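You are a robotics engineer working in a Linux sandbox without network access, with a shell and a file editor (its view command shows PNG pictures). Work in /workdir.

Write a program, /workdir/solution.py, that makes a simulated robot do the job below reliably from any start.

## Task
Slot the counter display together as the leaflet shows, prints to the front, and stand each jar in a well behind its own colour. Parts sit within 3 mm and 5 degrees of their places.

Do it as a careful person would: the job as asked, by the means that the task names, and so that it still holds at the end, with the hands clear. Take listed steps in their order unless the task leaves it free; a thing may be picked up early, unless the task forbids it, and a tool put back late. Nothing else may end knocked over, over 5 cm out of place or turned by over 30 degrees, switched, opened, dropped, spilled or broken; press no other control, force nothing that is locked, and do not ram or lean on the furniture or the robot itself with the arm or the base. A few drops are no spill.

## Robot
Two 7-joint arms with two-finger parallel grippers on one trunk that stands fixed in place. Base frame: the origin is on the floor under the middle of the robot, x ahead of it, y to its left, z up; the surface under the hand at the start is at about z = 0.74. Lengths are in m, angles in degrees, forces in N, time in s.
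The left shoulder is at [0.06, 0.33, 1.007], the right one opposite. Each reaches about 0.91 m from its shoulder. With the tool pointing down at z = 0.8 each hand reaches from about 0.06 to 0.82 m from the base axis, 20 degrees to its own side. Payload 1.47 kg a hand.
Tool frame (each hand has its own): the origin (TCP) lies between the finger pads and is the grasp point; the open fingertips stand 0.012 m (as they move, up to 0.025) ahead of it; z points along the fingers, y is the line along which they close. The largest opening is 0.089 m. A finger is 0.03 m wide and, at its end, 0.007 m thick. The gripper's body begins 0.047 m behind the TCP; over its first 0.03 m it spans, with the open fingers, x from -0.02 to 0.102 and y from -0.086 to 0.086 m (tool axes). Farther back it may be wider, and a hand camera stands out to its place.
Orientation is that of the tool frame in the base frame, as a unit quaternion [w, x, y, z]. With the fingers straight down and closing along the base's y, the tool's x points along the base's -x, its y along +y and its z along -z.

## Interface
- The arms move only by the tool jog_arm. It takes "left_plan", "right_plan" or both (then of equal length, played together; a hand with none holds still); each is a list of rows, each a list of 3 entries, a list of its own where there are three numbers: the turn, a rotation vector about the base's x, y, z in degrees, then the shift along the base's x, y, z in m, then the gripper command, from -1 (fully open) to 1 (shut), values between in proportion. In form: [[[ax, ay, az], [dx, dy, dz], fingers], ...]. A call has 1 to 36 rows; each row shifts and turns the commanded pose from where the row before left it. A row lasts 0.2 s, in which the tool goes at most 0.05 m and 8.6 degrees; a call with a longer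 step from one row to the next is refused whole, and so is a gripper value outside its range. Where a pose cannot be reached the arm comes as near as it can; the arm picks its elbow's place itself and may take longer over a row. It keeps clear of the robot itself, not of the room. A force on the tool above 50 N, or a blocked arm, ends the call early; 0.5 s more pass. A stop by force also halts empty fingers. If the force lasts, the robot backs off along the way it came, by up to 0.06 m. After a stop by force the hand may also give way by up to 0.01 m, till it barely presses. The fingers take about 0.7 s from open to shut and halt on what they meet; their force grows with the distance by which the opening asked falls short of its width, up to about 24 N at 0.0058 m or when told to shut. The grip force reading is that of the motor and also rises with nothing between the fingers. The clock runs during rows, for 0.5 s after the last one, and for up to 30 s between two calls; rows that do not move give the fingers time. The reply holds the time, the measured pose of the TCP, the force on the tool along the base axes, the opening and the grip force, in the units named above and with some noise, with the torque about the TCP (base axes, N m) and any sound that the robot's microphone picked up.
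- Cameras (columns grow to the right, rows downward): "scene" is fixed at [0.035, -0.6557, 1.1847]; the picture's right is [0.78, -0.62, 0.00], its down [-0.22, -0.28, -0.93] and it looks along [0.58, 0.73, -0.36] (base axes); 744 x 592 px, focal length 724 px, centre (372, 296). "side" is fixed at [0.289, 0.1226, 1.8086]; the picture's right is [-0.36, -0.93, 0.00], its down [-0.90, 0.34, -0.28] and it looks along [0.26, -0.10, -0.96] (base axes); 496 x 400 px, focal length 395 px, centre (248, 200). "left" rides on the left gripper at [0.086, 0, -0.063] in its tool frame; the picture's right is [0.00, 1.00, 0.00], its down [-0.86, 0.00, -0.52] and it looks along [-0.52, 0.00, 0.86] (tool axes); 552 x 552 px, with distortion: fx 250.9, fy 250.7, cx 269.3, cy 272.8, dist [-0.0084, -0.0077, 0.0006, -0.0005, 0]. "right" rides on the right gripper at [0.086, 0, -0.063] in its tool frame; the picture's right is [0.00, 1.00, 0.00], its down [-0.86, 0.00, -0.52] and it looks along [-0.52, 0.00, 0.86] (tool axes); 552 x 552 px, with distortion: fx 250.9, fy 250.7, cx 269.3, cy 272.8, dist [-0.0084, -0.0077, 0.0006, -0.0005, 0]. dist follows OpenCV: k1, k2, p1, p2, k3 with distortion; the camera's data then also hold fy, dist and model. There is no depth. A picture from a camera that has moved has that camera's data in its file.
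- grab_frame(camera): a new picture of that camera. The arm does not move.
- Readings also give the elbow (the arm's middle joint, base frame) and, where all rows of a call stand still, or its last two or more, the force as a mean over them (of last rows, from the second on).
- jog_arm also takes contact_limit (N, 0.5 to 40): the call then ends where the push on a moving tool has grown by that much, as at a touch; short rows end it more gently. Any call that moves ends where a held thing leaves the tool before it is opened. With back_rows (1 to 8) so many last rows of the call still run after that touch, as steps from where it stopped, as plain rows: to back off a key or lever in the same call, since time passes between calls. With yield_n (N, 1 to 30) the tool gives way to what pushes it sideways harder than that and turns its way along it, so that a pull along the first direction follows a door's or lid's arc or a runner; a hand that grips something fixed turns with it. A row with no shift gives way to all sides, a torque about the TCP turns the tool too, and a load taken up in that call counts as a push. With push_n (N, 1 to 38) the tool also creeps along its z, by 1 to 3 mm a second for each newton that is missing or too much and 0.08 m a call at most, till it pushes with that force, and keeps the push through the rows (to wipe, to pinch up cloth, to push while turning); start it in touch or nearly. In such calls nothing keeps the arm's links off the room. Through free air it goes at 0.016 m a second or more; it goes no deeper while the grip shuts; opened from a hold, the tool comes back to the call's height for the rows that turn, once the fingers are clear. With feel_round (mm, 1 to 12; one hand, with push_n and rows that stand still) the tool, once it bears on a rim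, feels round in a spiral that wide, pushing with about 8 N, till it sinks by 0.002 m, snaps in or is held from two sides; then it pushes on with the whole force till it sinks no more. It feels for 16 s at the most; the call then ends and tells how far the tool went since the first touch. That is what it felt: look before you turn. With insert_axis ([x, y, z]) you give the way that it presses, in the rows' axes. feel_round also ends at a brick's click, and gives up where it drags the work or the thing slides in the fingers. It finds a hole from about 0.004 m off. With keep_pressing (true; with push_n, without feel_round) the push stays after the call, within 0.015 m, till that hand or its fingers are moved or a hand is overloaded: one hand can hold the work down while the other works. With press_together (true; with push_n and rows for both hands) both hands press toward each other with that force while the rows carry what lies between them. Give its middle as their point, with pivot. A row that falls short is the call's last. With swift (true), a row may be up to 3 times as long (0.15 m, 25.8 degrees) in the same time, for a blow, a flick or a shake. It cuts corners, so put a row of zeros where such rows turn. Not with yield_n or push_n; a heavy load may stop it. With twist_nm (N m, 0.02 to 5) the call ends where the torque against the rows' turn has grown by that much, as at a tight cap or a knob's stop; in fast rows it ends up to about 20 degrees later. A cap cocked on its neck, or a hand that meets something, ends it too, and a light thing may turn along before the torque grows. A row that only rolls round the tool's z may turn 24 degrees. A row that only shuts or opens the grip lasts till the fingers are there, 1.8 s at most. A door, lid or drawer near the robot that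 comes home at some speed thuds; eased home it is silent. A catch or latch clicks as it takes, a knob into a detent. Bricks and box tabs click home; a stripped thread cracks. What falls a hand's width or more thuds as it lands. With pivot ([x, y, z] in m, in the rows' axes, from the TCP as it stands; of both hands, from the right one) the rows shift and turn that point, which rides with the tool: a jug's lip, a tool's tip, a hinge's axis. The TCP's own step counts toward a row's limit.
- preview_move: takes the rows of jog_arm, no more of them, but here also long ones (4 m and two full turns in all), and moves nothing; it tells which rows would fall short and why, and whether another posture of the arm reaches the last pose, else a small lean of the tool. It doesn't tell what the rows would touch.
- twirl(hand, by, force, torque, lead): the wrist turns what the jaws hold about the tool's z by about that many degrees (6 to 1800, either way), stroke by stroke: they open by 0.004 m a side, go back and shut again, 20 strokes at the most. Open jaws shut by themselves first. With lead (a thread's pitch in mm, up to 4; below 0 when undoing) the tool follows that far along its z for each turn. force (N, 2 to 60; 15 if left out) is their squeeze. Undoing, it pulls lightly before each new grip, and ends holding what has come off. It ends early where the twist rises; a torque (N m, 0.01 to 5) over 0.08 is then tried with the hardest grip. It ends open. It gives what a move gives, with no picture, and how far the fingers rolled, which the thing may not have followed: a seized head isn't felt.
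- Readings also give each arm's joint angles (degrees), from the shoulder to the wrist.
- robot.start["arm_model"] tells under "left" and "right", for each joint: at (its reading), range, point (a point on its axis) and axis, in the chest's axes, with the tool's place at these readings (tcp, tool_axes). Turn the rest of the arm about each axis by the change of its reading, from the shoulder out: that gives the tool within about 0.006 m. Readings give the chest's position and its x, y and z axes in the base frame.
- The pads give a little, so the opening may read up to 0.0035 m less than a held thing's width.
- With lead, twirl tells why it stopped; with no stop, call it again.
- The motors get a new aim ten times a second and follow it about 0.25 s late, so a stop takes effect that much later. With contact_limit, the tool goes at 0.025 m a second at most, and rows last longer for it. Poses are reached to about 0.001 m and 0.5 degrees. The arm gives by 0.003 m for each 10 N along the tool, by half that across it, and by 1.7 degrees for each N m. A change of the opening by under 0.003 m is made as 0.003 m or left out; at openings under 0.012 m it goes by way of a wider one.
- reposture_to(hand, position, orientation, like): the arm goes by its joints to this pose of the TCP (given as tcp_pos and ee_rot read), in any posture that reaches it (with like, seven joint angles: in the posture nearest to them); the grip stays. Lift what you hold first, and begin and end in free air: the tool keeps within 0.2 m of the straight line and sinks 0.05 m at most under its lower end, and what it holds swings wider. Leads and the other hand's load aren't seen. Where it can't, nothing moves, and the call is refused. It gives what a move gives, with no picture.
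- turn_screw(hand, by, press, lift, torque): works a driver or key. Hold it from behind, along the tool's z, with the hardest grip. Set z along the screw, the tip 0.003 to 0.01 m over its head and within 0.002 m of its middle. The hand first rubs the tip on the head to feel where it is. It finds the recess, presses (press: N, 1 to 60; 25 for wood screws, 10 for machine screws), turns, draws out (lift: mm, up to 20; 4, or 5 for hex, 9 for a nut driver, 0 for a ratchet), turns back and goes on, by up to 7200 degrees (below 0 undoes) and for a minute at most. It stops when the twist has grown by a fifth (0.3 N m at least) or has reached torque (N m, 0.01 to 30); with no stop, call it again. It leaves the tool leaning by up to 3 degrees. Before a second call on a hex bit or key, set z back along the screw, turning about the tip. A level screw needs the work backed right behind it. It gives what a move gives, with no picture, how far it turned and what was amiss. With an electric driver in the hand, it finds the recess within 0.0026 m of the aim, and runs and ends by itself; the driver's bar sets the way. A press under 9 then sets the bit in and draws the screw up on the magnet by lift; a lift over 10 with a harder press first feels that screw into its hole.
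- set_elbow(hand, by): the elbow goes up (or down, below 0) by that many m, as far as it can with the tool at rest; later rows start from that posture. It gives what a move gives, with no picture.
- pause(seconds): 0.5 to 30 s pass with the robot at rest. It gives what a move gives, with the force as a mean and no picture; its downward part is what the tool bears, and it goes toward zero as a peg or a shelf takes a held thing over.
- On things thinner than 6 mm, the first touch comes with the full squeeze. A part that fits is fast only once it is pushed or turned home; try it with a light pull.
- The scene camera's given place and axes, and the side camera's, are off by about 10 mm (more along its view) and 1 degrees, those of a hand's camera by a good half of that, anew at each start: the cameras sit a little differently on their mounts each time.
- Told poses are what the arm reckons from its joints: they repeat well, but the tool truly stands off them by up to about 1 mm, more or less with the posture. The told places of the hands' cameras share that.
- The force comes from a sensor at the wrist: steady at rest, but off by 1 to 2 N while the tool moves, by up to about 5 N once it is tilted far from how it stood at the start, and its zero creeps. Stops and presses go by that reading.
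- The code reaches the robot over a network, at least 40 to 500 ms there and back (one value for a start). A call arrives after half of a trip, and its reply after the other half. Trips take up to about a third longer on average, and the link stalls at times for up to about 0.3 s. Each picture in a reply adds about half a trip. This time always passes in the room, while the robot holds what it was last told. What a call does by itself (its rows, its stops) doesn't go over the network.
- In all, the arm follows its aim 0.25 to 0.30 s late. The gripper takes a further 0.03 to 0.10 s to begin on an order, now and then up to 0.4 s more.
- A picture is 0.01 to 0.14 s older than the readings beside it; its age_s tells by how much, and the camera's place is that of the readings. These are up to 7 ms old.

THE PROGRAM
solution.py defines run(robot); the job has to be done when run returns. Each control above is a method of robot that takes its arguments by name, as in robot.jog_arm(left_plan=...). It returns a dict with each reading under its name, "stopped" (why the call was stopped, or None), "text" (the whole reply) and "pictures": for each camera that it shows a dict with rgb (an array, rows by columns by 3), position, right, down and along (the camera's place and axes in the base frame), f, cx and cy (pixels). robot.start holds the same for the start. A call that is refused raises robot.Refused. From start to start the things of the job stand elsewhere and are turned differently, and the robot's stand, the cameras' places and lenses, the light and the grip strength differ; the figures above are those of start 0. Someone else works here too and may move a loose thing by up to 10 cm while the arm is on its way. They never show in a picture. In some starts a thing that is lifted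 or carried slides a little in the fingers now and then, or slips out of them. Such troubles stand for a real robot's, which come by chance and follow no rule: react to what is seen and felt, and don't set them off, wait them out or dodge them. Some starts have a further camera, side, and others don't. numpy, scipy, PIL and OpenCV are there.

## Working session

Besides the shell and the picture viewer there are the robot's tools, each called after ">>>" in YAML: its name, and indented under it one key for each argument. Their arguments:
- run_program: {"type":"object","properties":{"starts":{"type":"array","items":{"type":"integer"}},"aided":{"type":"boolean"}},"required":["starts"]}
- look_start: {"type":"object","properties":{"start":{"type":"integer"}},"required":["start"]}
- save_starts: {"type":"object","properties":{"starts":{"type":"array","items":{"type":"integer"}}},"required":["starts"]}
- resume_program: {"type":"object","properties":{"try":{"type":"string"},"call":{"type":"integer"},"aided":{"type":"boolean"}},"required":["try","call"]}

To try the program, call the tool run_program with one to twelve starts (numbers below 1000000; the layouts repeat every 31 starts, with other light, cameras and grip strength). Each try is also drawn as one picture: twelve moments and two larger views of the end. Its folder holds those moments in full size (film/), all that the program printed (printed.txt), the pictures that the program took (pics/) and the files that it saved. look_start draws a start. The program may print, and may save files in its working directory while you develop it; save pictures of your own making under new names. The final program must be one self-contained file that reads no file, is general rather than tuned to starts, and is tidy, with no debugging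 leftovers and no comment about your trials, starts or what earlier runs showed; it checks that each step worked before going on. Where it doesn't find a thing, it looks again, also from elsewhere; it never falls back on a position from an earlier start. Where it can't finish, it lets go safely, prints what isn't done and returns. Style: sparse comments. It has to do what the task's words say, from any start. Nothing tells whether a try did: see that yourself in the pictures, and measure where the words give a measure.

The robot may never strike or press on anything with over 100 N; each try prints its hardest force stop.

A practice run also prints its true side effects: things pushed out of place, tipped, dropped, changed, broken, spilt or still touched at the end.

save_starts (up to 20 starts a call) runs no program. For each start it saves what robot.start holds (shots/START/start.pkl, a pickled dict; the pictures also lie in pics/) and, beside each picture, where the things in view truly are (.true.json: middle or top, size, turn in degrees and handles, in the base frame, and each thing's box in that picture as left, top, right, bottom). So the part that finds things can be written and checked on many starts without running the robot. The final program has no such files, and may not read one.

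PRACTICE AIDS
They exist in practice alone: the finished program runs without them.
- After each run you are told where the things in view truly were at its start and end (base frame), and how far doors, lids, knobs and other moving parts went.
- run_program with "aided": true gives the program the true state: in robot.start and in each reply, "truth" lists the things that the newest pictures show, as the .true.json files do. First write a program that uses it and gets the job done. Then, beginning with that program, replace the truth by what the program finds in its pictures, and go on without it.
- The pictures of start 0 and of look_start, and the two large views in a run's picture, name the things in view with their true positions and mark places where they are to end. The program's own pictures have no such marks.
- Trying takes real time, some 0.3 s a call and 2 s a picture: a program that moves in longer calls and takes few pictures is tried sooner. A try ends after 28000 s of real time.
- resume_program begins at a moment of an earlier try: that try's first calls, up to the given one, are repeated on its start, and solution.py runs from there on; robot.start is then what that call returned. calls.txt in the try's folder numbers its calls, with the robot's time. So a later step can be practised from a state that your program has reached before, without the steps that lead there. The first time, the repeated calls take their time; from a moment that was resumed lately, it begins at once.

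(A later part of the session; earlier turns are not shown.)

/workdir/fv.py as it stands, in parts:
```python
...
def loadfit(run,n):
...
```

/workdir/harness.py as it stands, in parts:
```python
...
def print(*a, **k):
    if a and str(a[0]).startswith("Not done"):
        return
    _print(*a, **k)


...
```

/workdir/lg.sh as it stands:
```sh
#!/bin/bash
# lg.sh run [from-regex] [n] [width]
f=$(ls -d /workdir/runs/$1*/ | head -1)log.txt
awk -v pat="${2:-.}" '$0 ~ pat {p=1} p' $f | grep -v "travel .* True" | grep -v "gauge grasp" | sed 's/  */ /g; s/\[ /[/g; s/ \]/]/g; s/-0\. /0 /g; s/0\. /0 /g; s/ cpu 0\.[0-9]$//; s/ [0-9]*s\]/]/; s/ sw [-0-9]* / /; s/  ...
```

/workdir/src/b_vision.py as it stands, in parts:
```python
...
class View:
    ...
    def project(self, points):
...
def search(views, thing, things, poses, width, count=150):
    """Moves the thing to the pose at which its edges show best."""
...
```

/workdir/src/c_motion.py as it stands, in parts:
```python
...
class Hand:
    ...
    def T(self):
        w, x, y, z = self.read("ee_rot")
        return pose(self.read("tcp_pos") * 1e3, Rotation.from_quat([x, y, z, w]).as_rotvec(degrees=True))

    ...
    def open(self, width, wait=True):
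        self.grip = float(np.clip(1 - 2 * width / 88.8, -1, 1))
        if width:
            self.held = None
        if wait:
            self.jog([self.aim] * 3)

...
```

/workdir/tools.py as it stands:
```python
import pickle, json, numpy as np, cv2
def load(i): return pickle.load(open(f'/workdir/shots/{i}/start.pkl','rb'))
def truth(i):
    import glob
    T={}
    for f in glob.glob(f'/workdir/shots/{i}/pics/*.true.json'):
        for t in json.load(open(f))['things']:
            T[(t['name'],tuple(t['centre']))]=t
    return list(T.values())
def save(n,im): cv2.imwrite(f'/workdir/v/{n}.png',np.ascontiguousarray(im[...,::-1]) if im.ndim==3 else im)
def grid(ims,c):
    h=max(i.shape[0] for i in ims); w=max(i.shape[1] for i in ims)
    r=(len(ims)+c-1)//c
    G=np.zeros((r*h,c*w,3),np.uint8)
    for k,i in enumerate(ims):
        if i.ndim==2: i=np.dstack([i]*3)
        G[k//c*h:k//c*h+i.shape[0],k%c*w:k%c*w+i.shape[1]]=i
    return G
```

View /workdir/start0/pics/000_scene.png

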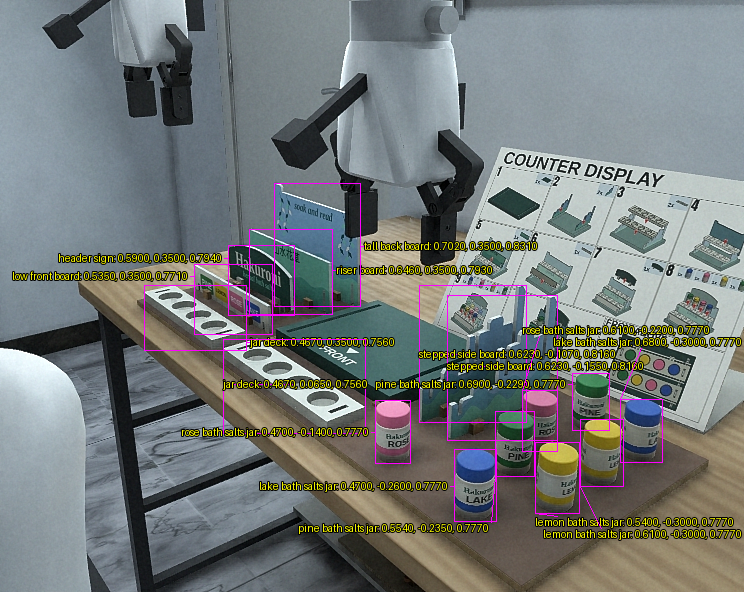

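>>> run_program:
  starts: [0,1,9,3,4,6,10,15]
  aided: true

```text
start 0: the program ran to its end; ended at 281 s after 122 calls; force stops 0; side effects: none; picture: runs/016_start0/film.png
truly, at the start (base frame, m): stepped side board middle [0.623, -0.107, 0.816], turned -90.0 degrees; stepped side board middle [0.623, -0.155, 0.816], turned -90.0 degrees; jar deck middle [0.467, 0.35, 0.756], turned -90.0 degrees; jar deck middle [0.467, 0.065, 0.756], turned -90.0 degrees; low front board middle [0.535, 0.35, 0.771], turned -90.0 degrees; riser board middle [0.646, 0.35, 0.793], turned -90.0 degrees; tall back board middle [0.702, 0.35, 0.831], turned -90.0 degrees; header sign middle [0.59, 0.35, 0.794], turned -90.0 degrees; pine bath salts jar middle [0.69, -0.229, 0.777], turned -142.0 degrees; lemon bath salts jar middle [0.54, -0.3, 0.777], turned -77.0 degrees; rose bath salts jar middle [0.47, -0.14, 0.777], turned -100.0 degrees; lake bath salts jar middle [0.68, -0.3, 0.777], turned -73.0 degrees; pine bath salts jar middle [0.554, -0.235, 0.777], turned -119.0 degrees; lemon bath salts jar middle [0.61, -0.3, 0.777], turned -69.0 degrees; rose bath salts jar middle [0.61, -0.22, 0.777], turned -92.0 degrees; lake bath salts jar middle [0.47, -0.26, 0.777], turned -115.0 degrees
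truly, at the end (base frame, m): stepped side board middle [0.619, 0.021, 0.771], turned 21.0 degrees; stepped side board middle [0.623, -0.155, 0.816], turned -90.0 degrees; jar deck middle [0.467, 0.35, 0.756], turned -90.0 degrees; jar deck middle [0.467, 0.065, 0.756], turned -90.0 degrees; low front board middle [0.535, 0.35, 0.771], turned -90.0 degrees; riser board middle [0.646, 0.35, 0.793], turned -90.0 degrees; tall back board middle [0.702, 0.35, 0.831], turned -90.0 degrees; header sign middle [0.59, 0.35, 0.794], turned -90.0 degrees; pine bath salts jar middle [0.69, -0.229, 0.777], turned -142.0 degrees; lemon bath salts jar middle [0.54, -0.3, 0.777], turned -77.0 degrees; rose bath salts jar middle [0.47, -0.14, 0.777], turned -100.0 degrees; lake bath salts jar middle [0.68, -0.3, 0.777], turned -73.0 degrees; pine bath salts jar middle [0.554, -0.235, 0.777], turned -119.0 degrees; lemon bath salts jar middle [0.61, -0.3, 0.777], turned -69.0 degrees; rose bath salts jar middle [0.61, -0.22, 0.777], turned -92.0 degrees; lake bath salts jar middle [0.47, -0.26, 0.777], turned -115.0 degrees
RECOVER at 99 the left hand was stopped on its way; done 0 real 339

start 1: the program ran to its end; ended at 302 s after 148 calls; force stops 0; side effects: none; picture: runs/016_start1/film.png
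truly, at the start (base frame, m): stepped side board middle [0.623, -0.107, 0.816], turned -90.0 degrees; stepped side board middle [0.623, -0.155, 0.816], turned -90.0 degrees; jar deck middle [0.467, 0.35, 0.756], turned -90.0 degrees; jar deck middle [0.467, 0.065, 0.756], turned -90.0 degrees; low front board middle [0.535, 0.35, 0.771], turned -90.0 degrees; riser board middle [0.646, 0.35, 0.793], turned -90.0 degrees; tall back board middle [0.702, 0.35, 0.831], turned -90.0 degrees; header sign middle [0.59, 0.35, 0.794], turned -90.0 degrees; pine bath salts jar middle [0.68, -0.22, 0.777], turned -104.0 degrees; lemon bath salts jar middle [0.54, -0.3, 0.777], turned -77.0 degrees; rose bath salts jar middle [0.458, -0.166, 0.777], turned -102.0 degrees; lake bath salts jar middle [0.682, -0.315, 0.777], turned 73.0 degrees; pine bath salts jar middle [0.54, -0.22, 0.777], turned -96.0 degrees; lemon bath salts jar middle [0.61, -0.3, 0.777], turned -69.0 degrees; rose bath salts jar middle [0.61, -0.22, 0.777], turned -92.0 degrees; lake bath salts jar middle [0.47, -0.26, 0.777], turned -115.0 degrees
truly, at the end (base frame, m): stepped side board middle [0.621, 0.175, 0.822], turned -90.0 degrees; stepped side board middle [0.622, -0.032, 0.771], turned -5.0 degrees; jar deck middle [0.467, 0.35, 0.756], turned -90.0 degrees; jar deck middle [0.467, 0.065, 0.756], turned -90.0 degrees; low front board middle [0.535, 0.35, 0.771], turned -90.0 degrees; riser board middle [0.646, 0.35, 0.793], turned -90.0 degrees; tall back board middle [0.702, 0.35, 0.831], turned -90.0 degrees; header sign middle [0.59, 0.35, 0.794], turned -90.0 degrees; pine bath salts jar middle [0.68, -0.22, 0.777], turned -104.0 degrees; lemon bath salts jar middle [0.54, -0.3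, 0.777], turned -77.0 degrees; rose bath salts jar middle [0.458, -0.166, 0.777], turned -102.0 degrees; lake bath salts jar middle [0.682, -0.315, 0.777], turned 73.0 degrees; pine bath salts jar middle [0.54, -0.22, 0.777], turned -96.0 degrees; lemon bath salts jar middle [0.61, -0.3, 0.777], turned -69.0 degrees; rose bath salts jar middle [0.61, -0.22, 0.777], turned -92.0 degrees; lake bath salts jar middle [0.47, -0.26, 0.777], turned -115.0 degrees
RECOVER at 126 the right hand was stopped on its way; done 1 real 384

start 9: the program ran to its end; ended at 378 s after 218 calls; force stops 0; side effects: none; picture: runs/016_start9/film.png
truly, at the start (base frame, m): stepped side board middle [0.673, -0.157, 0.816], turned -90.0 degrees; stepped side board middle [0.673, -0.205, 0.816], turned -90.0 degrees; jar deck middle [0.517, 0.3, 0.756], turned -90.0 degrees; jar deck middle [0.517, 0.015, 0.756], turned -90.0 degrees; low front board middle [0.585, 0.3, 0.771], turned -90.0 degrees; riser board middle [0.696, 0.3, 0.793], turned -90.0 degrees; tall back board middle [0.752, 0.3, 0.831], turned -90.0 degrees; header sign middle [0.64, 0.3, 0.794], turned -90.0 degrees; pine bath salts jar middle [0.738, -0.251, 0.777], turned -127.0 degrees; lemon bath salts jar middle [0.59, -0.35, 0.777], turned -77.0 degrees; rose bath salts jar middle [0.52, -0.19, 0.777], turned -100.0 degrees; lake bath salts jar middle [0.743, -0.34, 0.777], turned -40.0 degrees; pine bath salts jar middle [0.59, -0.27, 0.777], turned -96.0 degrees; lemon bath salts jar middle [0.66, -0.35, 0.777], turned -69.0 degrees; rose bath salts jar middle [0.66, -0.27, 0.777], turned -92.0 degrees; lake bath salts jar middle [0.52, -0.31, 0.777], turned -115.0 degrees
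truly, at the end (base frame, m): stepped side board middle [0.671, 0.125, 0.822], turned -90.0 degrees; stepped side board middle [0.669, -0.095, 0.822], turned -90.0 degrees; jar deck middle [0.517, 0.3, 0.756], turned -90.0 degrees; jar deck middle [0.52, 0.015, 0.756], turned -91.0 degrees; low front board middle [0.585, 0.3, 0.771], turned -90.0 degrees; riser board middle [0.696, 0.3, 0.793], turned -90.0 degrees; tall back board middle [0.752, 0.3, 0.831], turned -90.0 degrees; header sign middle [0.64, 0.3, 0.794], turned -90.0 degrees; pine bath salts jar middle [0.738, -0.251, 0.777], turned -127.0 degrees; lemon bath salts jar middle [0.59, -0.35, 0.777], turned -77.0 degrees; rose bath salts jar middle [0.52, -0.19, 0.777], turned -100.0 degrees; lake bath salts jar middle [0.743, -0.34, 0.777], turned -40.0 degrees; pine bath salts jar middle [0.59, -0.27, 0.777], turned -96.0 degrees; lemon bath salts jar middle [0.66, -0.35, 0.777], turned -69.0 degrees; rose bath salts jar middle [0.66, -0.27, 0.777], turned -92.0 degrees; lake bath salts jar middle [0.52, -0.31, 0.777], turned -115.0 degrees
RECOVER at 196 the left hand was stopped on its way; done 2 real 474

start 3: the program ran to its end; ended at 380 s after 199 calls; force stops 0; side effects: none; picture: runs/016_start3/film.png
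truly, at the start (base frame, m): stepped side board middle [0.673, -0.107, 0.816], turned -90.0 degrees; stepped side board middle [0.673, -0.155, 0.816], turned -90.0 degrees; jar deck middle [0.517, 0.35, 0.756], turned -90.0 degrees; jar deck middle [0.517, 0.065, 0.756], turned -90.0 degrees; low front board middle [0.585, 0.35, 0.771], turned -90.0 degrees; riser board middle [0.696, 0.35, 0.793], turned -90.0 degrees; tall back board middle [0.752, 0.35, 0.831], turned -90.0 degrees; header sign middle [0.64, 0.35, 0.794], turned -90.0 degrees; pine bath salts jar middle [0.73, -0.22, 0.777], turned -104.0 degrees; lemon bath salts jar middle [0.59, -0.3, 0.777], turned -77.0 degrees; rose bath salts jar middle [0.507, -0.132, 0.777], turned 91.0 degrees; lake bath salts jar middle [0.73, -0.3, 0.777], turned -73.0 degrees; pine bath salts jar middle [0.59, -0.22, 0.777], turned -96.0 degrees; lemon bath salts jar middle [0.647, -0.306, 0.777], turned -19.0 degrees; rose bath salts jar middle [0.66, -0.22, 0.777], turned -92.0 degrees; lake bath salts jar middle [0.49, -0.26, 0.777], turned -145.0 degrees
truly, at the end (base frame, m): stepped side board middle [0.671, 0.175, 0.822], turned -90.0 degrees; stepped side board middle [0.67, -0.045, 0.822], turned -90.0 degrees; jar deck middle [0.628, 0.183, 0.833], turned -90.0 degrees; jar deck middle [0.632, 0.065, 0.806], turned -90.0 degrees; low front board middle [0.585, 0.35, 0.771], turned -90.0 degrees; riser board middle [0.696, 0.35, 0.793], turned -90.0 degrees; tall back board middle [0.752, 0.35, 0.831], turned -90.0 degrees; header sign middle [0.64, 0.35, 0.794], turned -90.0 degrees; pine bath salts jar middle [0.73, -0.22, 0.777], turned -104.0 degrees; lemon bath salts jar middle [0.59, -0.3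, 0.777], turned -77.0 degrees; rose bath salts jar middle [0.507, -0.132, 0.777], turned 91.0 degrees; lake bath salts jar middle [0.73, -0.3, 0.777], turned -73.0 degrees; pine bath salts jar middle [0.59, -0.22, 0.777], turned -96.0 degrees; lemon bath salts jar middle [0.647, -0.306, 0.777], turned -19.0 degrees; rose bath salts jar middle [0.66, -0.22, 0.777], turned -92.0 degrees; lake bath salts jar middle [0.49, -0.26, 0.777], turned -145.0 degrees
RECOVER at 177 the left hand was stopped on its way; done 3 real 448

start 4: the program ran to its end; ended at 1137 s after 567 calls; force stops 0; side effects: display riser on the floor; display back on the floor; display rose on the floor; picture: runs/016_start4/film.png
truly, at the start (base frame, m): stepped side board middle [0.673, -0.207, 0.816], turned -90.0 degrees; stepped side board middle [0.673, -0.255, 0.816], turned -90.0 degrees; jar deck middle [0.517, 0.25, 0.756], turned -90.0 degrees; jar deck middle [0.517, -0.035, 0.756], turned -90.0 degrees; low front board middle [0.585, 0.25, 0.771], turned -90.0 degrees; riser board middle [0.696, 0.25, 0.793], turned -90.0 degrees; tall back board middle [0.752, 0.25, 0.831], turned -90.0 degrees; header sign middle [0.64, 0.25, 0.794], turned -90.0 degrees; pine bath salts jar middle [0.73, -0.32, 0.777], turned -104.0 degrees; lemon bath salts jar middle [0.59, -0.4, 0.777], turned -77.0 degrees; rose bath salts jar middle [0.52, -0.24, 0.777], turned -100.0 degrees; lake bath salts jar middle [0.73, -0.4, 0.777], turned -73.0 degrees; pine bath salts jar middle [0.59, -0.32, 0.777], turned -96.0 degrees; lemon bath salts jar middle [0.66, -0.4, 0.777], turned -69.0 degrees; rose bath salts jar middle [0.66, -0.32, 0.777], turned -92.0 degrees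; lake bath salts jar middle [0.52, -0.36, 0.777], turned -115.0 degrees
truly, at the end (base frame, m): stepped side board middle [0.671, 0.075, 0.822], turned -90.0 degrees; stepped side board middle [0.67, -0.145, 0.822], turned -90.0 degrees; jar deck middle [0.632, -0.035, 0.806], turned -90.0 degrees; jar deck middle [0.705, -0.035, 0.851], turned -90.0 degrees; low front board middle [0.564, 0.248, 0.771], turned -90.0 degrees; riser board middle [0.254, 0.232, 0.002], turned -79.0 degrees; tall back board middle [0.213, 0.318, 0.007], turned -13.0 degrees; header sign middle [0.639, 0.25, 0.794], turned -90.0 degrees; pine bath salts jar middle [0.667, -0.259, 0.767], turned -91.0 degrees; lemon bath salts jar middle [0.704, -0.008, 0.876], turned -144.0 degrees; rose bath salts jar middle [0.194, -0.163, 0.018], turned 139.0 degrees; lake bath salts jar middle [0.705, -0.113, 0.876], turned -87.0 degrees; pine bath salts jar middle [0.588, -0.246, 0.767], turned 133.0 degrees; lemon bath salts jar middle [0.634, -0.009, 0.831], turned -69.0 degrees; rose bath salts jar middle [0.629, -0.208, 0.791], turned -85.0 degrees; lake bath salts jar middle [0.631, -0.113, 0.831], turned -124.0 degrees
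RECOVER at 209 the left hand was stopped on its way; RECOVER at 246 the left hand was stopped on its way; RECOVER at 283 the left hand was stopped on its way; RECOVER at 318 the right hand was stopped on its way; RECOVER at 389 the left hand was stopped on its way; RECOVER at 451 the right hand was stopped on its way; RECOVER at 514 the right hand was stopped on its way; done 8 real 985

start 6: the program ran to its end; ended at 1109 s after 630 calls; force stops 0; side effects: none; picture: runs/016_start6/film.png
truly, at the start (base frame, m): stepped side board middle [0.673, -0.107, 0.816], turned -90.0 degrees; stepped side board middle [0.673, -0.155, 0.816], turned -90.0 degrees; jar deck middle [0.517, 0.35, 0.756], turned -90.0 degrees; jar deck middle [0.517, 0.065, 0.756], turned -90.0 degrees; low front board middle [0.585, 0.35, 0.771], turned -90.0 degrees; riser board middle [0.696, 0.35, 0.793], turned -90.0 degrees; tall back board middle [0.752, 0.35, 0.831], turned -90.0 degrees; header sign middle [0.64, 0.35, 0.794], turned -90.0 degrees; pine bath salts jar middle [0.726, -0.201, 0.777], turned -105.0 degrees; lemon bath salts jar middle [0.59, -0.3, 0.777], turned -77.0 degrees; rose bath salts jar middle [0.52, -0.14, 0.777], turned -100.0 degrees; lake bath salts jar middle [0.73, -0.3, 0.777], turned -73.0 degrees; pine bath salts jar middle [0.59, -0.22, 0.777], turned -96.0 degrees; lemon bath salts jar middle [0.66, -0.3, 0.777], turned -69.0 degrees; rose bath salts jar middle [0.66, -0.22, 0.777], turned -92.0 degrees; lake bath salts jar middle [0.52, -0.26, 0.777], turned -115.0 degrees
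truly, at the end (base frame, m): stepped side board middle [0.671, 0.175, 0.822], turned -90.0 degrees; stepped side board middle [0.67, -0.045, 0.822], turned -90.0 degrees; jar deck middle [0.705, 0.066, 0.851], turned -90.0 degrees; jar deck middle [0.632, 0.066, 0.806], turned -90.0 degrees; low front board middle [0.547, 0.266, 0.751], turned -90.0 degrees; riser board middle [0.672, 0.065, 0.813], turned -90.0 degrees; tall back board middle [0.738, 0.065, 0.851], turned -90.0 degrees; header sign middle [0.691, 0.303, 0.764], turned -93.0 degrees; pine bath salts jar middle [0.633, 0.144, 0.831], turned -82.0 degrees; lemon bath salts jar middle [0.569, -0.193, 0.767], turned 71.0 degrees; rose bath salts jar middle [0.705, 0.04, 0.876], turned -99.0 degrees; lake bath salts jar middle [0.692, -0.247, 0.777], turned -71.0 degrees; pine bath salts jar middle [0.706, 0.144, 0.876], turned -74.0 degrees; lemon bath salts jar middle [0.599, -0.3, 0.777], turned -75.0 degrees; rose bath salts jar middle [0.633, 0.04, 0.831], turned -63.0 degrees; lake bath salts jar middle [0.522, -0.262, 0.777], turned -115.0 degrees
RECOVER at 244 the left hand was stopped on its way; RECOVER at 263 it is not seen in the hand; RECOVER at 317 the left hand was stopped on its way; RECOVER at 350 the left hand was stopped on its way; RECOVER at 416 the right hand was stopped on its way; RECOVER at 479 it does not lift; RECOVER at 541 the right hand was stopped on its way; RECOVER at 603 the right hand was stopped on its way; done 10 real 1037

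start 10: the program ran to its end; ended at 302 s after 178 calls; force stops 0; side effects: none; picture: runs/016_start10/film.png
truly, at the start (base frame, m): stepped side board middle [0.623, -0.207, 0.816], turned -90.0 degrees; stepped side board middle [0.623, -0.255, 0.816], turned -90.0 degrees; jar deck middle [0.467, 0.25, 0.756], turned -90.0 degrees; jar deck middle [0.467, -0.035, 0.756], turned -90.0 degrees; low front board middle [0.535, 0.25, 0.771], turned -90.0 degrees; riser board middle [0.646, 0.25, 0.793], turned -90.0 degrees; tall back board middle [0.702, 0.25, 0.831], turned -90.0 degrees; header sign middle [0.59, 0.25, 0.794], turned -90.0 degrees; pine bath salts jar middle [0.68, -0.32, 0.777], turned -104.0 degrees; lemon bath salts jar middle [0.54, -0.4, 0.777], turned -77.0 degrees; rose bath salts jar middle [0.47, -0.24, 0.777], turned -100.0 degrees; lake bath salts jar middle [0.675, -0.413, 0.777], turned 15.0 degrees; pine bath salts jar middle [0.551, -0.315, 0.777], turned -128.0 degrees; lemon bath salts jar middle [0.61, -0.4, 0.777], turned -69.0 degrees; rose bath salts jar middle [0.61, -0.32, 0.777], turned -92.0 degrees; lake bath salts jar middle [0.47, -0.36, 0.777], turned -115.0 degrees
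truly, at the end (base frame, m): stepped side board middle [0.621, 0.075, 0.822], turned -90.0 degrees; stepped side board middle [0.621, -0.145, 0.822], turned -90.0 degrees; jar deck middle [0.467, 0.25, 0.756], turned -90.0 degrees; jar deck middle [0.506, -0.035, 0.768], turned -90.0 degrees; low front board middle [0.535, 0.25, 0.771], turned -90.0 degrees; riser board middle [0.646, 0.25, 0.793], turned -90.0 degrees; tall back board middle [0.702, 0.25, 0.831], turned -90.0 degrees; header sign middle [0.59, 0.25, 0.794], turned -90.0 degrees; pine bath salts jar middle [0.68, -0.32, 0.777], turned -104.0 degrees; lemon bath salts jar middle [0.54, -0.4, 0.777], turned -77.0 degrees; rose bath salts jar middle [0.47, -0.24, 0.777], turned -100.0 degrees; lake bath salts jar middle [0.675, -0.413, 0.777], turned 15.0 degrees; pine bath salts jar middle [0.551, -0.315, 0.777], turned -128.0 degrees; lemon bath salts jar middle [0.61, -0.4, 0.777], turned -69.0 degrees; rose bath salts jar middle [0.61, -0.32, 0.777], turned -92.0 degrees; lake bath salts jar middle [0.47, -0.36, 0.777], turned -115.0 degrees
RECOVER at 153 the left hand was stopped on its way; done 2 real 389

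start 15: the program ran to its end; ended at 1097 s after 605 calls; force stops 0; side effects: none; picture: runs/016_start15/film.png
truly, at the start (base frame, m): stepped side board middle [0.573, -0.157, 0.816], turned -90.0 degrees; stepped side board middle [0.573, -0.205, 0.816], turned -90.0 degrees; jar deck middle [0.417, 0.3, 0.756], turned -90.0 degrees; jar deck middle [0.417, 0.015, 0.756], turned -90.0 degrees; low front board middle [0.485, 0.3, 0.771], turned -90.0 degrees; riser board middle [0.596, 0.3, 0.793], turned -90.0 degrees; tall back board middle [0.652, 0.3, 0.831], turned -90.0 degrees; header sign middle [0.54, 0.3, 0.794], turned -90.0 degrees; pine bath salts jar middle [0.63, -0.27, 0.777], turned -104.0 degrees; lemon bath salts jar middle [0.489, -0.334, 0.777], turned -15.0 degrees; rose bath salts jar middle [0.411, -0.183, 0.777], turned -16.0 degrees; lake bath salts jar middle [0.63, -0.35, 0.777], turned -73.0 degrees; pine bath salts jar middle [0.49, -0.27, 0.777], turned -96.0 degrees; lemon bath salts jar middle [0.549, -0.328, 0.777], turned -69.0 degrees; rose bath salts jar middle [0.56, -0.27, 0.777], turned -92.0 degrees; lake bath salts jar middle [0.404, -0.297, 0.777], turned -133.0 degrees
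truly, at the end (base frame, m): stepped side board middle [0.571, 0.125, 0.822], turned -90.0 degrees; stepped side board middle [0.571, -0.095, 0.822], turned -90.0 degrees; jar deck middle [0.606, 0.015, 0.851], turned -90.0 degrees; jar deck middle [0.532, 0.015, 0.806], turned -90.0 degrees; low front board middle [0.499, 0.015, 0.791], turned -90.0 degrees; riser board middle [0.573, 0.015, 0.813], turned -90.0 degrees; tall back board middle [0.638, 0.015, 0.851], turned -90.0 degrees; header sign middle [0.549, 0.242, 0.796], turned -92.0 degrees; pine bath salts jar middle [0.618, -0.241, 0.767], turned -73.0 degrees; lemon bath salts jar middle [0.415, -0.46, 0.758], turned 1.0 degrees; rose bath salts jar middle [0.607, -0.012, 0.876], turned -15.0 degrees; lake bath salts jar middle [0.534, -0.063, 0.831], turned -28.0 degrees; pine bath salts jar middle [0.397, -0.241, 0.767], turned 10.0 degrees; lemon bath salts jar middle [0.521, -0.235, 0.777], turned -103.0 degrees; rose bath salts jar middle [0.533, -0.142, 0.78], turned -59.0 degrees; lake bath salts jar middle [0.607, -0.063, 0.876], turned -109.0 degrees
RECOVER at 297 the left hand was stopped on its way; RECOVER at 332 the right hand was stopped on its way; RECOVER at 371 the right hand was stopped on its way; RECOVER at 422 there is no way to it; RECOVER at 463 the right hand was stopped on its way; RECOVER at 515 the right hand was stopped on its way; RECOVER at 551 the right hand was stopped on its way; done 10 real 1017
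```

```bash
cd /workdir && pip list 2>/dev/null | head -20; ./lg.sh 016_start6 "STEP 5" 62 170
```

```text
[228] STEP 5 riser real 544
[228] plan left c7.1 tip [0 21. 79.] z [0 0 -1.] take w22 [0 0 0.] put h17.2 [0 0 0.] thing [696.5 350.1 749.2 0 0 -0.]
[230] jog r n19 [370.2 -409.6 1090.4] F [0.2 -0.9 -0.2] w12.8 J7 128 
[232] jog l n19 [370.1 409.8 1090.1] F [0.5 0 0.6] w12.8 J7 -84 
[233] rep l n0 [369.7 410 1089.7] F [0.3 0 0.2] w12.8 J7 85 
[235] jog l n13 [696.7 371.2 885.6] F [0.6 0.3 0.4] w12.8 J7 88 
[236] jog l n2 [696.3 371.2 884.5] F [0.6 -0.1 0.5] w21.9 J7 88 
[237] fit [237] riser 1.00/128 [1. 0.6 0.1 0 -0.1 -0.]
[238] jog l n11 c6 [695.7 371. 852.3] F [0.3 -0.2 0.4] w21.9 J7 88 
[239] fit [239] riser 1.00/60 [1.1 -0.3 0 0 -0.8 0.]
[240] jog l n2 [696.3 372. 852.6] F [0.2 0.5 0.8] w4.8 J7 88 
[241] jog l n6 [695.8 371.5 872.2] F [0.8 0.1 -0.5] w4.8 J7 88 
[244] jog l n17 [657.4 143.3 991.1] F [0.6 -0.3 0.9] w5.3 J7 109 INJECTED: the held thing left the tool
[244] RECOVER Trouble('the left hand was stopped on its way')
[246] jog l n13 [696.8 371.9 872.5] F [0.1 -0.1 0.6] w5.3 J7 88 
[247] jog l n14 c5 [697.2 371.2 853.8] F [0 -1.4 3.5] w5.3 J7 87 
[248] jog l n2 [696.5 372.8 851.7] F [0.7 0.2 0.2] w12.8 J7 87 
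[249] jog l n9 c8 [696.6 372.2 897.5] F [0.5 0.3 0.1] w12.8 J7 87 
[249] plan left c8.1 tip [0 21. 79.] z [0 0 -1.] take w22 [0 0 0.] put h17.2 [0 0 0.] thing [696.8 350.2 750.1 0 0.2 -0.2]
[251] jog l n24 [696.9 370.3 884.3] F [1.1 -0.1 0.4] w12.8 J7 -80 
[252] jog l n2 [697. 370 884.6] F [0.5 0 0.2] w21.9 J7 -79 
[253] fit [253] riser 0.59/114 [-0.2 0 0 0 0.2 0.3]
[254] jog l n11 c6 [695.7 371.4 852.9] F [0.9 0.2 -0.1] w21.9 J7 -78 
[255] fit [255] riser 0.56/110 [-0.1 0 0 0 -0.1 -0.1]
[256] jog l n2 [695.9 371.2 853.2] F [0.9 0 0.3] w4.8 J7 -78 
[257] jog l n6 [695.9 370.8 873.5] F [0.4 0 -0.4] w4.8 J7 -79 
[259] jog l n15 [672.4 86.6 996.3] F [0.6 -0.2 -0.5] w4.8 J7 -57 
[261] jog r n19 [514.8 63.9 870.6] F [1. -1. -1.6] w12.8 J7 160 
[261] post eye [-202.7 -1.6 198.]
[263] fit [262, 263] side 0.88/96 [0.2 -0.1 0 0.5 0 0.1]; riser 0.14/268 [-0.1 0.5 1.8 0.2 0.3 -0.2]
[263] fit [262, 263] side 0.87/92 [0.1 -0.1 0 0.5 0 0.1]; riser 0.29/255 [-0.1 -0.4 0.5 -0.5 0 -0.1]
[263] RECOVER Trouble('it is not seen in the hand')
[265] jog r n19 [369.8 -409.2 1090.3] F [0.2 -1.1 -0.3] w12.8 J7 145 
[267] jog l n15 [696.5 372.1 874.7] F [0.6 0.8 0.9] w4.8 J7 -78 
[268] jog l n15 c5 [696.6 371.5 853.1] F [0.6 -0.6 2.8] w4.8 J7 -78 
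[269] jog l n2 [696.2 371.7 851.1] F [0.5 0.1 0.3] w12.8 J7 -78 
[270] jog l n9 c8 [695.8 371.3 896.3] F [0.5 0 0.4] w12.8 J7 -79 
[270] plan left c10.4 tip [0 0 79.] z [0 -0.5 -0.9] take w22 [0 0 0.] put h23.7 [0 0 0.] thing [696.8 350.4 749.4 -0.1 -0.1 0.1]
[272] jog l n26 [696.2 361.8 888.4] F [1.1 0 0.3] w12.8 J7 71 
[273] jog l n2 [696.8 362.6 888.9] F [0.9 0 0.3] w21.9 J7 71 
[274] fit [274] riser 0.33/116 [-0.9 0 0.1 0 0.4 -0.2]
[276] jog l n7 [621.2 286.6 982.3] F [0.7 0.7 0.3] w21.9 J7 119 
[279] jog l n9 [625.1 401.1 986.8] F [0.6 0 0.4] w21.9 J7 125 
[280] fit [277, 280] riser 0.75/370 [-0.4 0.2 -0.3 -1.3 -0.3 -0.7]
[280] fit [277, 280] riser 0.55/451 [-0.2 2.5 1.5 -0.7 -0.4 -1.]
[280] fit [277, 280] riser 0.41/520 [-1.2 0.8 1.7 -0.2 0 -0.6]
[280] seek [697.2 495.7 748.8 -1.3 -0.3 1.3]
[280] plan left c11.2 tip [0 -42. 79.] z [0 -0.5 -0.9] take w22 [0 0 0.] put h23.7 [0 0 0.] thing [697.2 495.7 748.8 -1.3 -0.3 1.3] cpu 1.1
[282] jog l n8 [697.6 467.6 890.8] F [0.8 0.1 0.9] w21.9 J7 65 
[283] jog l n2 [697.4 467.8 890.5] F [0.4 0.1 0.2] w21.9 J7 65 
[284] fit [284] riser 0.96/48 [1. 0 0 0 -0.5 -1.1]
[285] jog l n13 c6 [696.9 468.3 849.] F [0.7 0.5 0.3] w21.9 J7 62 
[286] fit [286] riser 0.68/100 [1. 0 0.1 0 -0.8 -0.3]
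[287] jog l n2 [696.9 468.4 849.3] F [0.1 0.2 0.4] w5.3 J7 62 
[288] jog l n5 [697.1 468.5 869.9] F [0.7 0.4 0.] w4.8 J7 63 
[290] jog l n20 [673.3 37.1 993.6] F [0.8 0.3 -0.4] w4.8 J7 101 
[292] jog r n19 [514.4 62.5 872.] F [1.1 -0.6 -1.2] w12.8 J7 160 
[292] post eye [-203.5 -2.9 199.2]
[294] fit [293, 294] side 0.87/78 [0.1 -0.1 0 0.5 0 0.1]; riser 0.85/310 [-0.6 -0.4 -0.2 -2.5 0.1 -0.2]
[295] jog l n25 c5 [672.6 30.9 913.8] F [0.5 -0.2 -0.3] w4.8 J7 99 
[297] fit [296, 297] riser 0.86/236 [0 0.2 0.6 0.2 0 0.]
[298] jog l n18 c5 [672.6 31.3 894.5] F [0.4 0.1 -0.1] w4.8 J7 98 
```

```bash
cd /workdir && grep -h -B3 "left the tool" runs/01[3-6]*/log.txt | grep -v -e "^--" -e travel | awk '/INJECTED/{n=0;next} {b[n++]=$0} /left the tool/{for(i=(n>3?n-3:0);i<n;i++)print b[i]; n=0; print ""}' | sed 's/  */ /g' | cut -c1-170
```

```text
[556 1172s] jog r n2 [ 678.7 -298.8 819.5] F [0.2 0.3 1.2] w35.6 sw 3 J7 -145 
[557 1174s] jog r n5 [ 679. -298.8 839.5] F [ 0. -0.1 0. ] w35.6 sw 3 J7 -145 
[559 1177s] jog r n13 [585.1 -70.9 907.5] F [ 0.2 -0.1 0.4] w0.0 sw 7 J7 -142 stopped in row 9 (right hand): the held thing left the tool; the commanded pose is now the m

[524 1040s] jog r n2 [ 680.2 -199.6 819. ] F [ 0.5 1.2 -0.2] w35.7 sw 8 J7 -132 
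[525 1043s] jog r n6 [ 679.8 -199.9 838.4] F [ 0.3 1.3 -0.6] w35.7 sw 8 J7 -132 
[527 1045s] jog r n13 [610.5 -31.4 890.9] F [ 0.7 1.1 -0.2] w0.0 sw 12 J7 -131 stopped in row 7 (right hand): the held thing left the tool; the commanded pose is now the 

[286 556s] jog l n2 [639.9 367.9 825.3] F [-3.9 -1.6 -0.7] w5.2 sw 0 J7 -130 
[287 558s] jog l n5 [639.6 367.8 845. ] F [-3.5 -1.5 -1.4] w5.2 sw 0 J7 -129 
[289 560s] jog l n16 [627.6 348. 929.3] F [-3.5 -1.4 -0.7] w0.0 sw 0 J7 -123 stopped in row 5 (left hand): the held thing left the tool; the commanded pose is now the mea

[150 268s] jog l n2 [466.3 -35. 775.9] F [ 0. 0. -0.3] w54.0 sw 13 J7 145 
[151 270s] jog l n6 [466.8 -35. 796.6] F [ 0.5 -0.2 -1. ] w54.0 sw 12 J7 144 
[153 272s] jog l n7 [531.1 -34.3 871.6] F [ 0.6 -0.5 -0.1] w0.0 sw 13 J7 137 stopped in row 6 (left hand): the held thing left the tool; the commanded pose is now the mea

[477 868s] fit [477] lake 0.79/80 [ 2.1 0.2 -1.4 -0. -0.1 -0. ] err
[478 870s] jog l n2 [ 512.3 -260. 815.8] F [0.8 1.2 0.2] w35.5 sw 23 J7 -91 
[479 872s] jog l n5 [ 511.5 -259.8 835.6] F [0.7 1. 0.2] w0.0 sw 23 J7 -93 stopped in row 5 (left hand): the held thing left the tool; the commanded pose is now the measu
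```

```bash
cd /workdir && grep -H -e CAPTURE runs/016*/log.txt | sed 's/  */ /g; s/runs.016_//; s/.log.txt//' | cut -c1-150; grep -h -B3 -A1 "INJECTED" runs/016_start4/log.txt | grep -v travel | sed 's/  */ /g' | cut -c1-110 | head -16
```

```text
start0:[122 280s] CAPTURE side None [621.8 34.7 794.1 0.1 0.1 0. ] [103, 106, 109, 112, 115, 122]
start1:[148 302s] CAPTURE side None [620.2 -44.4 803.5 -0.2 -0.2 0. ] [130, 133, 136, 139, 142, 148]
start10:[178 302s] CAPTURE deck None [531.1 -34.4 844.6 -0.2 0. 0.2] [160, 163, 166, 169, 172, 178]
start15:[319 602s] CAPTURE header None [561.1 181.5 880.8 -0. -0.4 0.1] [301, 304, 307, 310, 313, 319]
start15:[357 666s] CAPTURE jar pine [ 576.1 -213.9 899.1 0.2 -0.2 -38.1] [339, 342, 345, 348, 351, 357]
start15:[393 723s] CAPTURE jar lemon [ 399.5 -419.7 996.9 -39.2 21.4 104. ] [375, 378, 381, 384, 387, 393]
start15:[488 896s] CAPTURE jar pine [ 496.5 -213.9 824.7 -0.1 -0.1 -24.2] [470, 473, 476, 479, 482, 488]
start15:[540 981s] CAPTURE jar lemon [ 512.9 -162.9 825.3 -0.1 -0.2 -16.2] [522, 525, 528, 531, 534, 540]
start15:[576 1044s] CAPTURE jar rose [517.2 -39.8 849. -0.3 -0.3 -3. ] [558, 561, 564, 567, 570, 576]
start3:[199 379s] CAPTURE deck None [673.7 113.1 878.3 -0. 0. -0.3] [181, 184, 187, 190, 193, 199]
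start4:[233 500s] CAPTURE back None [679.8 -5.7 896.9 -0. 0.1 -0. ] [215, 218, 221, 227, 233]
start4:[269 560s] CAPTURE riser None [683.4 108.1 898.1 0.1 -0.1 0. ] [251, 254, 257, 260, 263, 269]
start4:[305 619s] CAPTURE front None [575.1 164.6 813.1 -0.2 0.4 0.1] [287, 290, 293, 296, 299, 305]
start4:[343 688s] CAPTURE jar pine [ 708.6 -179.9 880.7 0.1 -0.1 -18.5] [325, 328, 331, 334, 337, 343]
start4:[413 826s] CAPTURE jar rose [ 610.5 -140.3 848.1 -0.1 0. 8.7] [395, 398, 401, 404, 407, 413]
start4:[476 952s] CAPTURE jar pine [ 608.9 -152.7 835.2 -0.3 0. -16.4] [458, 461, 464, 467, 470, 476]
start4:[539 1079s] CAPTURE jar rose [ 618.2 -119.2 842.3 -0.3 0.1 -13.2] [521, 524, 527, 530, 533, 539]
start6:[339 630s] CAPTURE front None [585.6 179.1 828.2 0.2 -0. -0.2] [321, 324, 327, 330, 333, 339]
start6:[375 687s] CAPTURE header None [676.1 246.3 887.7 -0.2 -0.1 -0.1] [357, 360, 363, 366, 369, 375]
start6:[441 802s] CAPTURE jar lemon [ 610.6 -159.8 815.7 -0.2 -0.2 -33. ] [423, 426, 429, 432, 435, 441]
start6:[503 902s] CAPTURE jar lake [ 519.8 -260. 769.3 -0.1 -0. 0.1] [485, 488, 491, 494, 497, 503]
start6:[566 1005s] CAPTURE jar lemon [ 604.7 -243.8 807.1 -0.2 -0.2 -37.8] [548, 551, 554, 557, 560, 566]
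start6:[628 1105s] CAPTURE jar lake [ 665.1 -168.5 807.8 0.2 -0.2 -16.6] [610, 613, 616, 619, 622, 628]
start9:[218 378s] CAPTURE deck None [631.7 15.6 844.6 0.2 -0. -0.5] [200, 203, 206, 209, 212, 218]
[203 443s] jog l n16 c6 [752.2 289.2 895.8] F [0.1 0.3 1.3] w35.6 sw 63 J7 92 
[205 445s] jog l n2 [752.3 289.5 896.2] F [0. 0.3 1.3] w4.8 sw 63 J7 92 
[206 448s] jog l n6 [752. 289.4 915.6] F [-0.2 0.1 0.2] w4.8 sw 63 J7 93 
[209 454s] jog l n20 [ 680. 32.8 1045.9] F [-0.3 0.4 1.3] w0.0 sw 55 J7 117 INJECTED: the held thing left the 
[209 454s] RECOVER Trouble('the left hand was stopped on its way')
--
[241 516s] fit [241] riser 0.88/69 [ 1.1 -0. 0. -0. -0.9 -0. ] err
[242 518s] jog l n2 [695.3 262.9 848.4] F [-0.3 0.3 1. ] w4.8 sw 57 J7 105 
[243 520s] jog l n5 [695.1 263.1 868.4] F [ 1. 0. -0.2] w5.2 sw 57 J7 105 
[246 527s] jog l n18 [683.3 120.3 998.5] F [-0.2 0.1 0.8] w0.0 sw 55 J7 119 INJECTED: the held thing left the 
[246 527s] RECOVER Trouble('the left hand was stopped on its way')
--
[278 580s] fit [278] front 0.98/64 [-0.6 0.5 -0. 0. 1. 0. ] err
[279 582s] jog l n2 [584.8 250.9 810.9] F [-0.7 0.4 0.4] w5.2 sw 5 J7 103 
[280 584s] jog l n6 [584.9 250.5 830.6] F [-0.1 0.3 -0.4] w4.8 sw 4 J7 102 
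[283 589s] jog l n13 [575.5 164.9 874.8] F [-0.2 0.4 0.1] w0.0 sw 5 J7 111 INJECTED: the held thing left the t
```

```bash
cd /workdir && python3 - <<'E'
from tools import *
import glob
def im(run,n): return cv2.imread(f'runs/016_start{run}/v{n}.png')[...,::-1]
L=[(4,215),(4,251),(4,287),(3,181),(10,160),(15,301),(6,321),(6,357),(0,103)]
save('g',grid([cv2.resize(im(*a),(400,400),interpolation=cv2.INTER_AREA) for a in L],3))
E
./lg.sh 016_start4 "STEP 4" 32 130 | tail -22
```

```text
[209] RECOVER Trouble('the left hand was stopped on its way')
[210] jog l n6 c8 [679.5 32.2 1076.1] F [-0.2 0.1 1.1] w0.0 J7 118 
[212] jog l n17 [370.3 411. 1089.7] F [-0.3 0.6 0.1] w12.8 J7 149 
[214] jog r n20 [604.7 57.7 1001.9] F [0 0.4 -0.3] w13.2 J7 149 
[217] jog r n2 [552.2 57. 983.7] F [0.7 -1.3 -0.1] w13.2 J7 158 
[220] jog r n3 [607.3 8.8 990.8] F [-0.4 0.2 -0.1] w13.2 J7 151 
[223] jog r n17 [369.3 -410.7 1089.7] F [-0.7 -0.2 -0.1] w13.2 J7 139 
[224] rep r n0 [369.5 -410.5 1089.5] F [-0.5 -0.3 -0.2] w13.2 J7 148 
[226] jog r n15 [613.3 -61.8 1005.3] F [-1.1 0.2 0.] w13.2 J7 166 
[229] jog r n15 [369.4 -409.8 1089.4] F [-0.6 -0.4 -0.2] w13.2 J7 147 
[230] rep r n0 [370 -409.8 1089.9] F [-0.8 -0.5 -0.2] w13.2 J7 -105 
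[232] jog r n18 [604.1 38.2 1004.9] F [-0.5 -0.1 0.1] w13.2 J7 -98 
[233] CAPTURE back None [679.8 -5.7 896.9 0 0.1 -0.] [215, 218, 221, 227, 233]
[233] STEP 4 riser real 552
[233] plan left c8.1 tip [0 0 79.] z [0 -0.5 -0.9] take w22 [0 0 0.] put h25.6 [0 0 0.] thing [695.4 250.7 748.3 0.1 0 0.1]
[235] jog r n18 [370.2 -410.1 1089.5] F [-0.8 -0.5 -0.7] w13.2 J7 -98 
[237] jog l n14 [695.8 263.4 887.8] F [-0.4 -0.2 1.6] w12.8 J7 105 
[238] jog l n2 [695.5 262.9 888.] F [-0.2 0.1 0.9] w22.0 J7 105 
[239] fit [239] riser 1.00/59 [1. -0.2 0 0 -0.1 0.3]
[240] jog l n12 c6 [695.3 263.1 848.3] F [-0.2 0.2 1.] w22.0 J7 105 
[241] fit [241] riser 0.88/69 [1.1 0 0 0 -0.9 -0.]
[242] jog l n2 [695.3 262.9 848.4] F [-0.3 0.3 1.] w4.8 J7 105 
```

View /workdir/v/g.png

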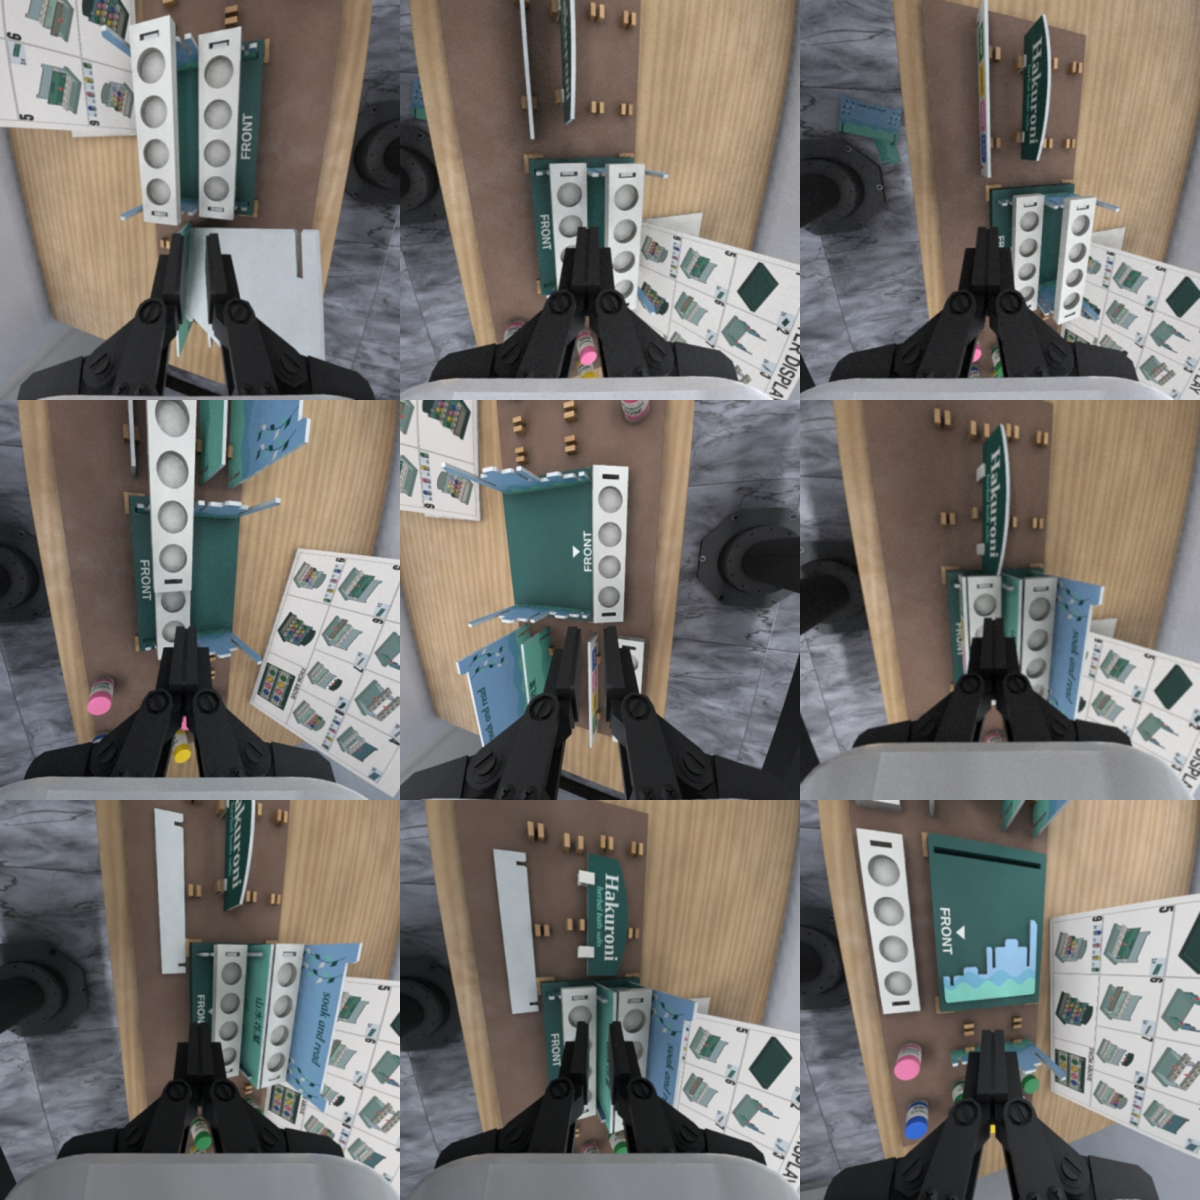

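```bash
cd /workdir
cat > t8.py <<'E'
from fv import *
import re,time
def samples(pat='016'):
    out=[]
    for f in sorted(glob.glob('/workdir/runs/%s*/log.txt'%pat)):
        for l in open(f):
            m=re.match(r'\[(\d+) \d+s\] CAPTURE (\w+)',l)
            if m: out.append((f.split('/')[-2]+'/',int(m[1]),m[2]))
    return out
def loadcap(run,n):
    views,things,(t,)=loadfit(run,n); r=pickle.load(open(f'/workdir/runs/{run}fit{n}.pkl','rb'))
    return views,[o for o in things if o is not t],t,r
if __name__=='__main__':
    views,things,t,r=loadcap('016_start6/',441)
    print(views[0].truth[:1] if views[0].truth else None)
    ims=[]
    for run,n,k in samples():
        if k!='jar': continue
        views,things,t,r=loadcap(run,n)
        tr=[x for v in views for x in (v.truth or []) if t.colour in x['name']]
        known=[o.T[:3,3] for o in things if o.colour==t.colour]
        tr=[x for x in tr if all(np.linalg.norm(np.array(x['centre'][:2])*1e3-p[:2])>12 for p in known)]
        c=min((np.array(x['centre'])*1e3 for x in tr),key=lambda c:np.linalg.norm(c-t.T[:3,3]),default=t.T[:3,3])
        print(run,n,t.colour,c,len(views),r['n'])
        for v in (views[0],views[-2]):
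            p=v.project(c); ims.append(cv2.resize(cv2.getRectSubPix(v.rgb,(80,80),tuple(map(float,p))),None,fx=2,fy=2,interpolation=cv2.INTER_CUBIC).clip(0,255).astype(np.uint8))
    save('g',grid(ims,6))
E
python3 t8.py 2>&1 | cut -c1-300
```

```text
Traceback (most recent call last):
  File "/workdir/t8.py", line 14, in <module>
    views,things,t,r=loadcap('016_start6/',441)
                     ~~~~~~~^^^^^^^^^^^^^^^^^^^
  File "/workdir/t8.py", line 11, in loadcap
    views,things,(t,)=loadfit(run,n); r=pickle.load(open(f'/workdir/runs/{run}fit{n}.pkl','rb'))
                      ~~~~~~~^^^^^^^
  File "/workdir/fv.py", line 4, in loadfit
    d=glob.glob('/workdir/runs/%s*'%run)[0]; r=pickle.load(open(f'{d}/fit{n}.pkl','rb')); views=[]
                                                           ~~~~^^^^^^^^^^^^^^^^^^^^^^^^
NotADirectoryError: [Errno 20] Not a directory: '/workdir/runs/016_start6/v390.png/fit441.pkl'
```

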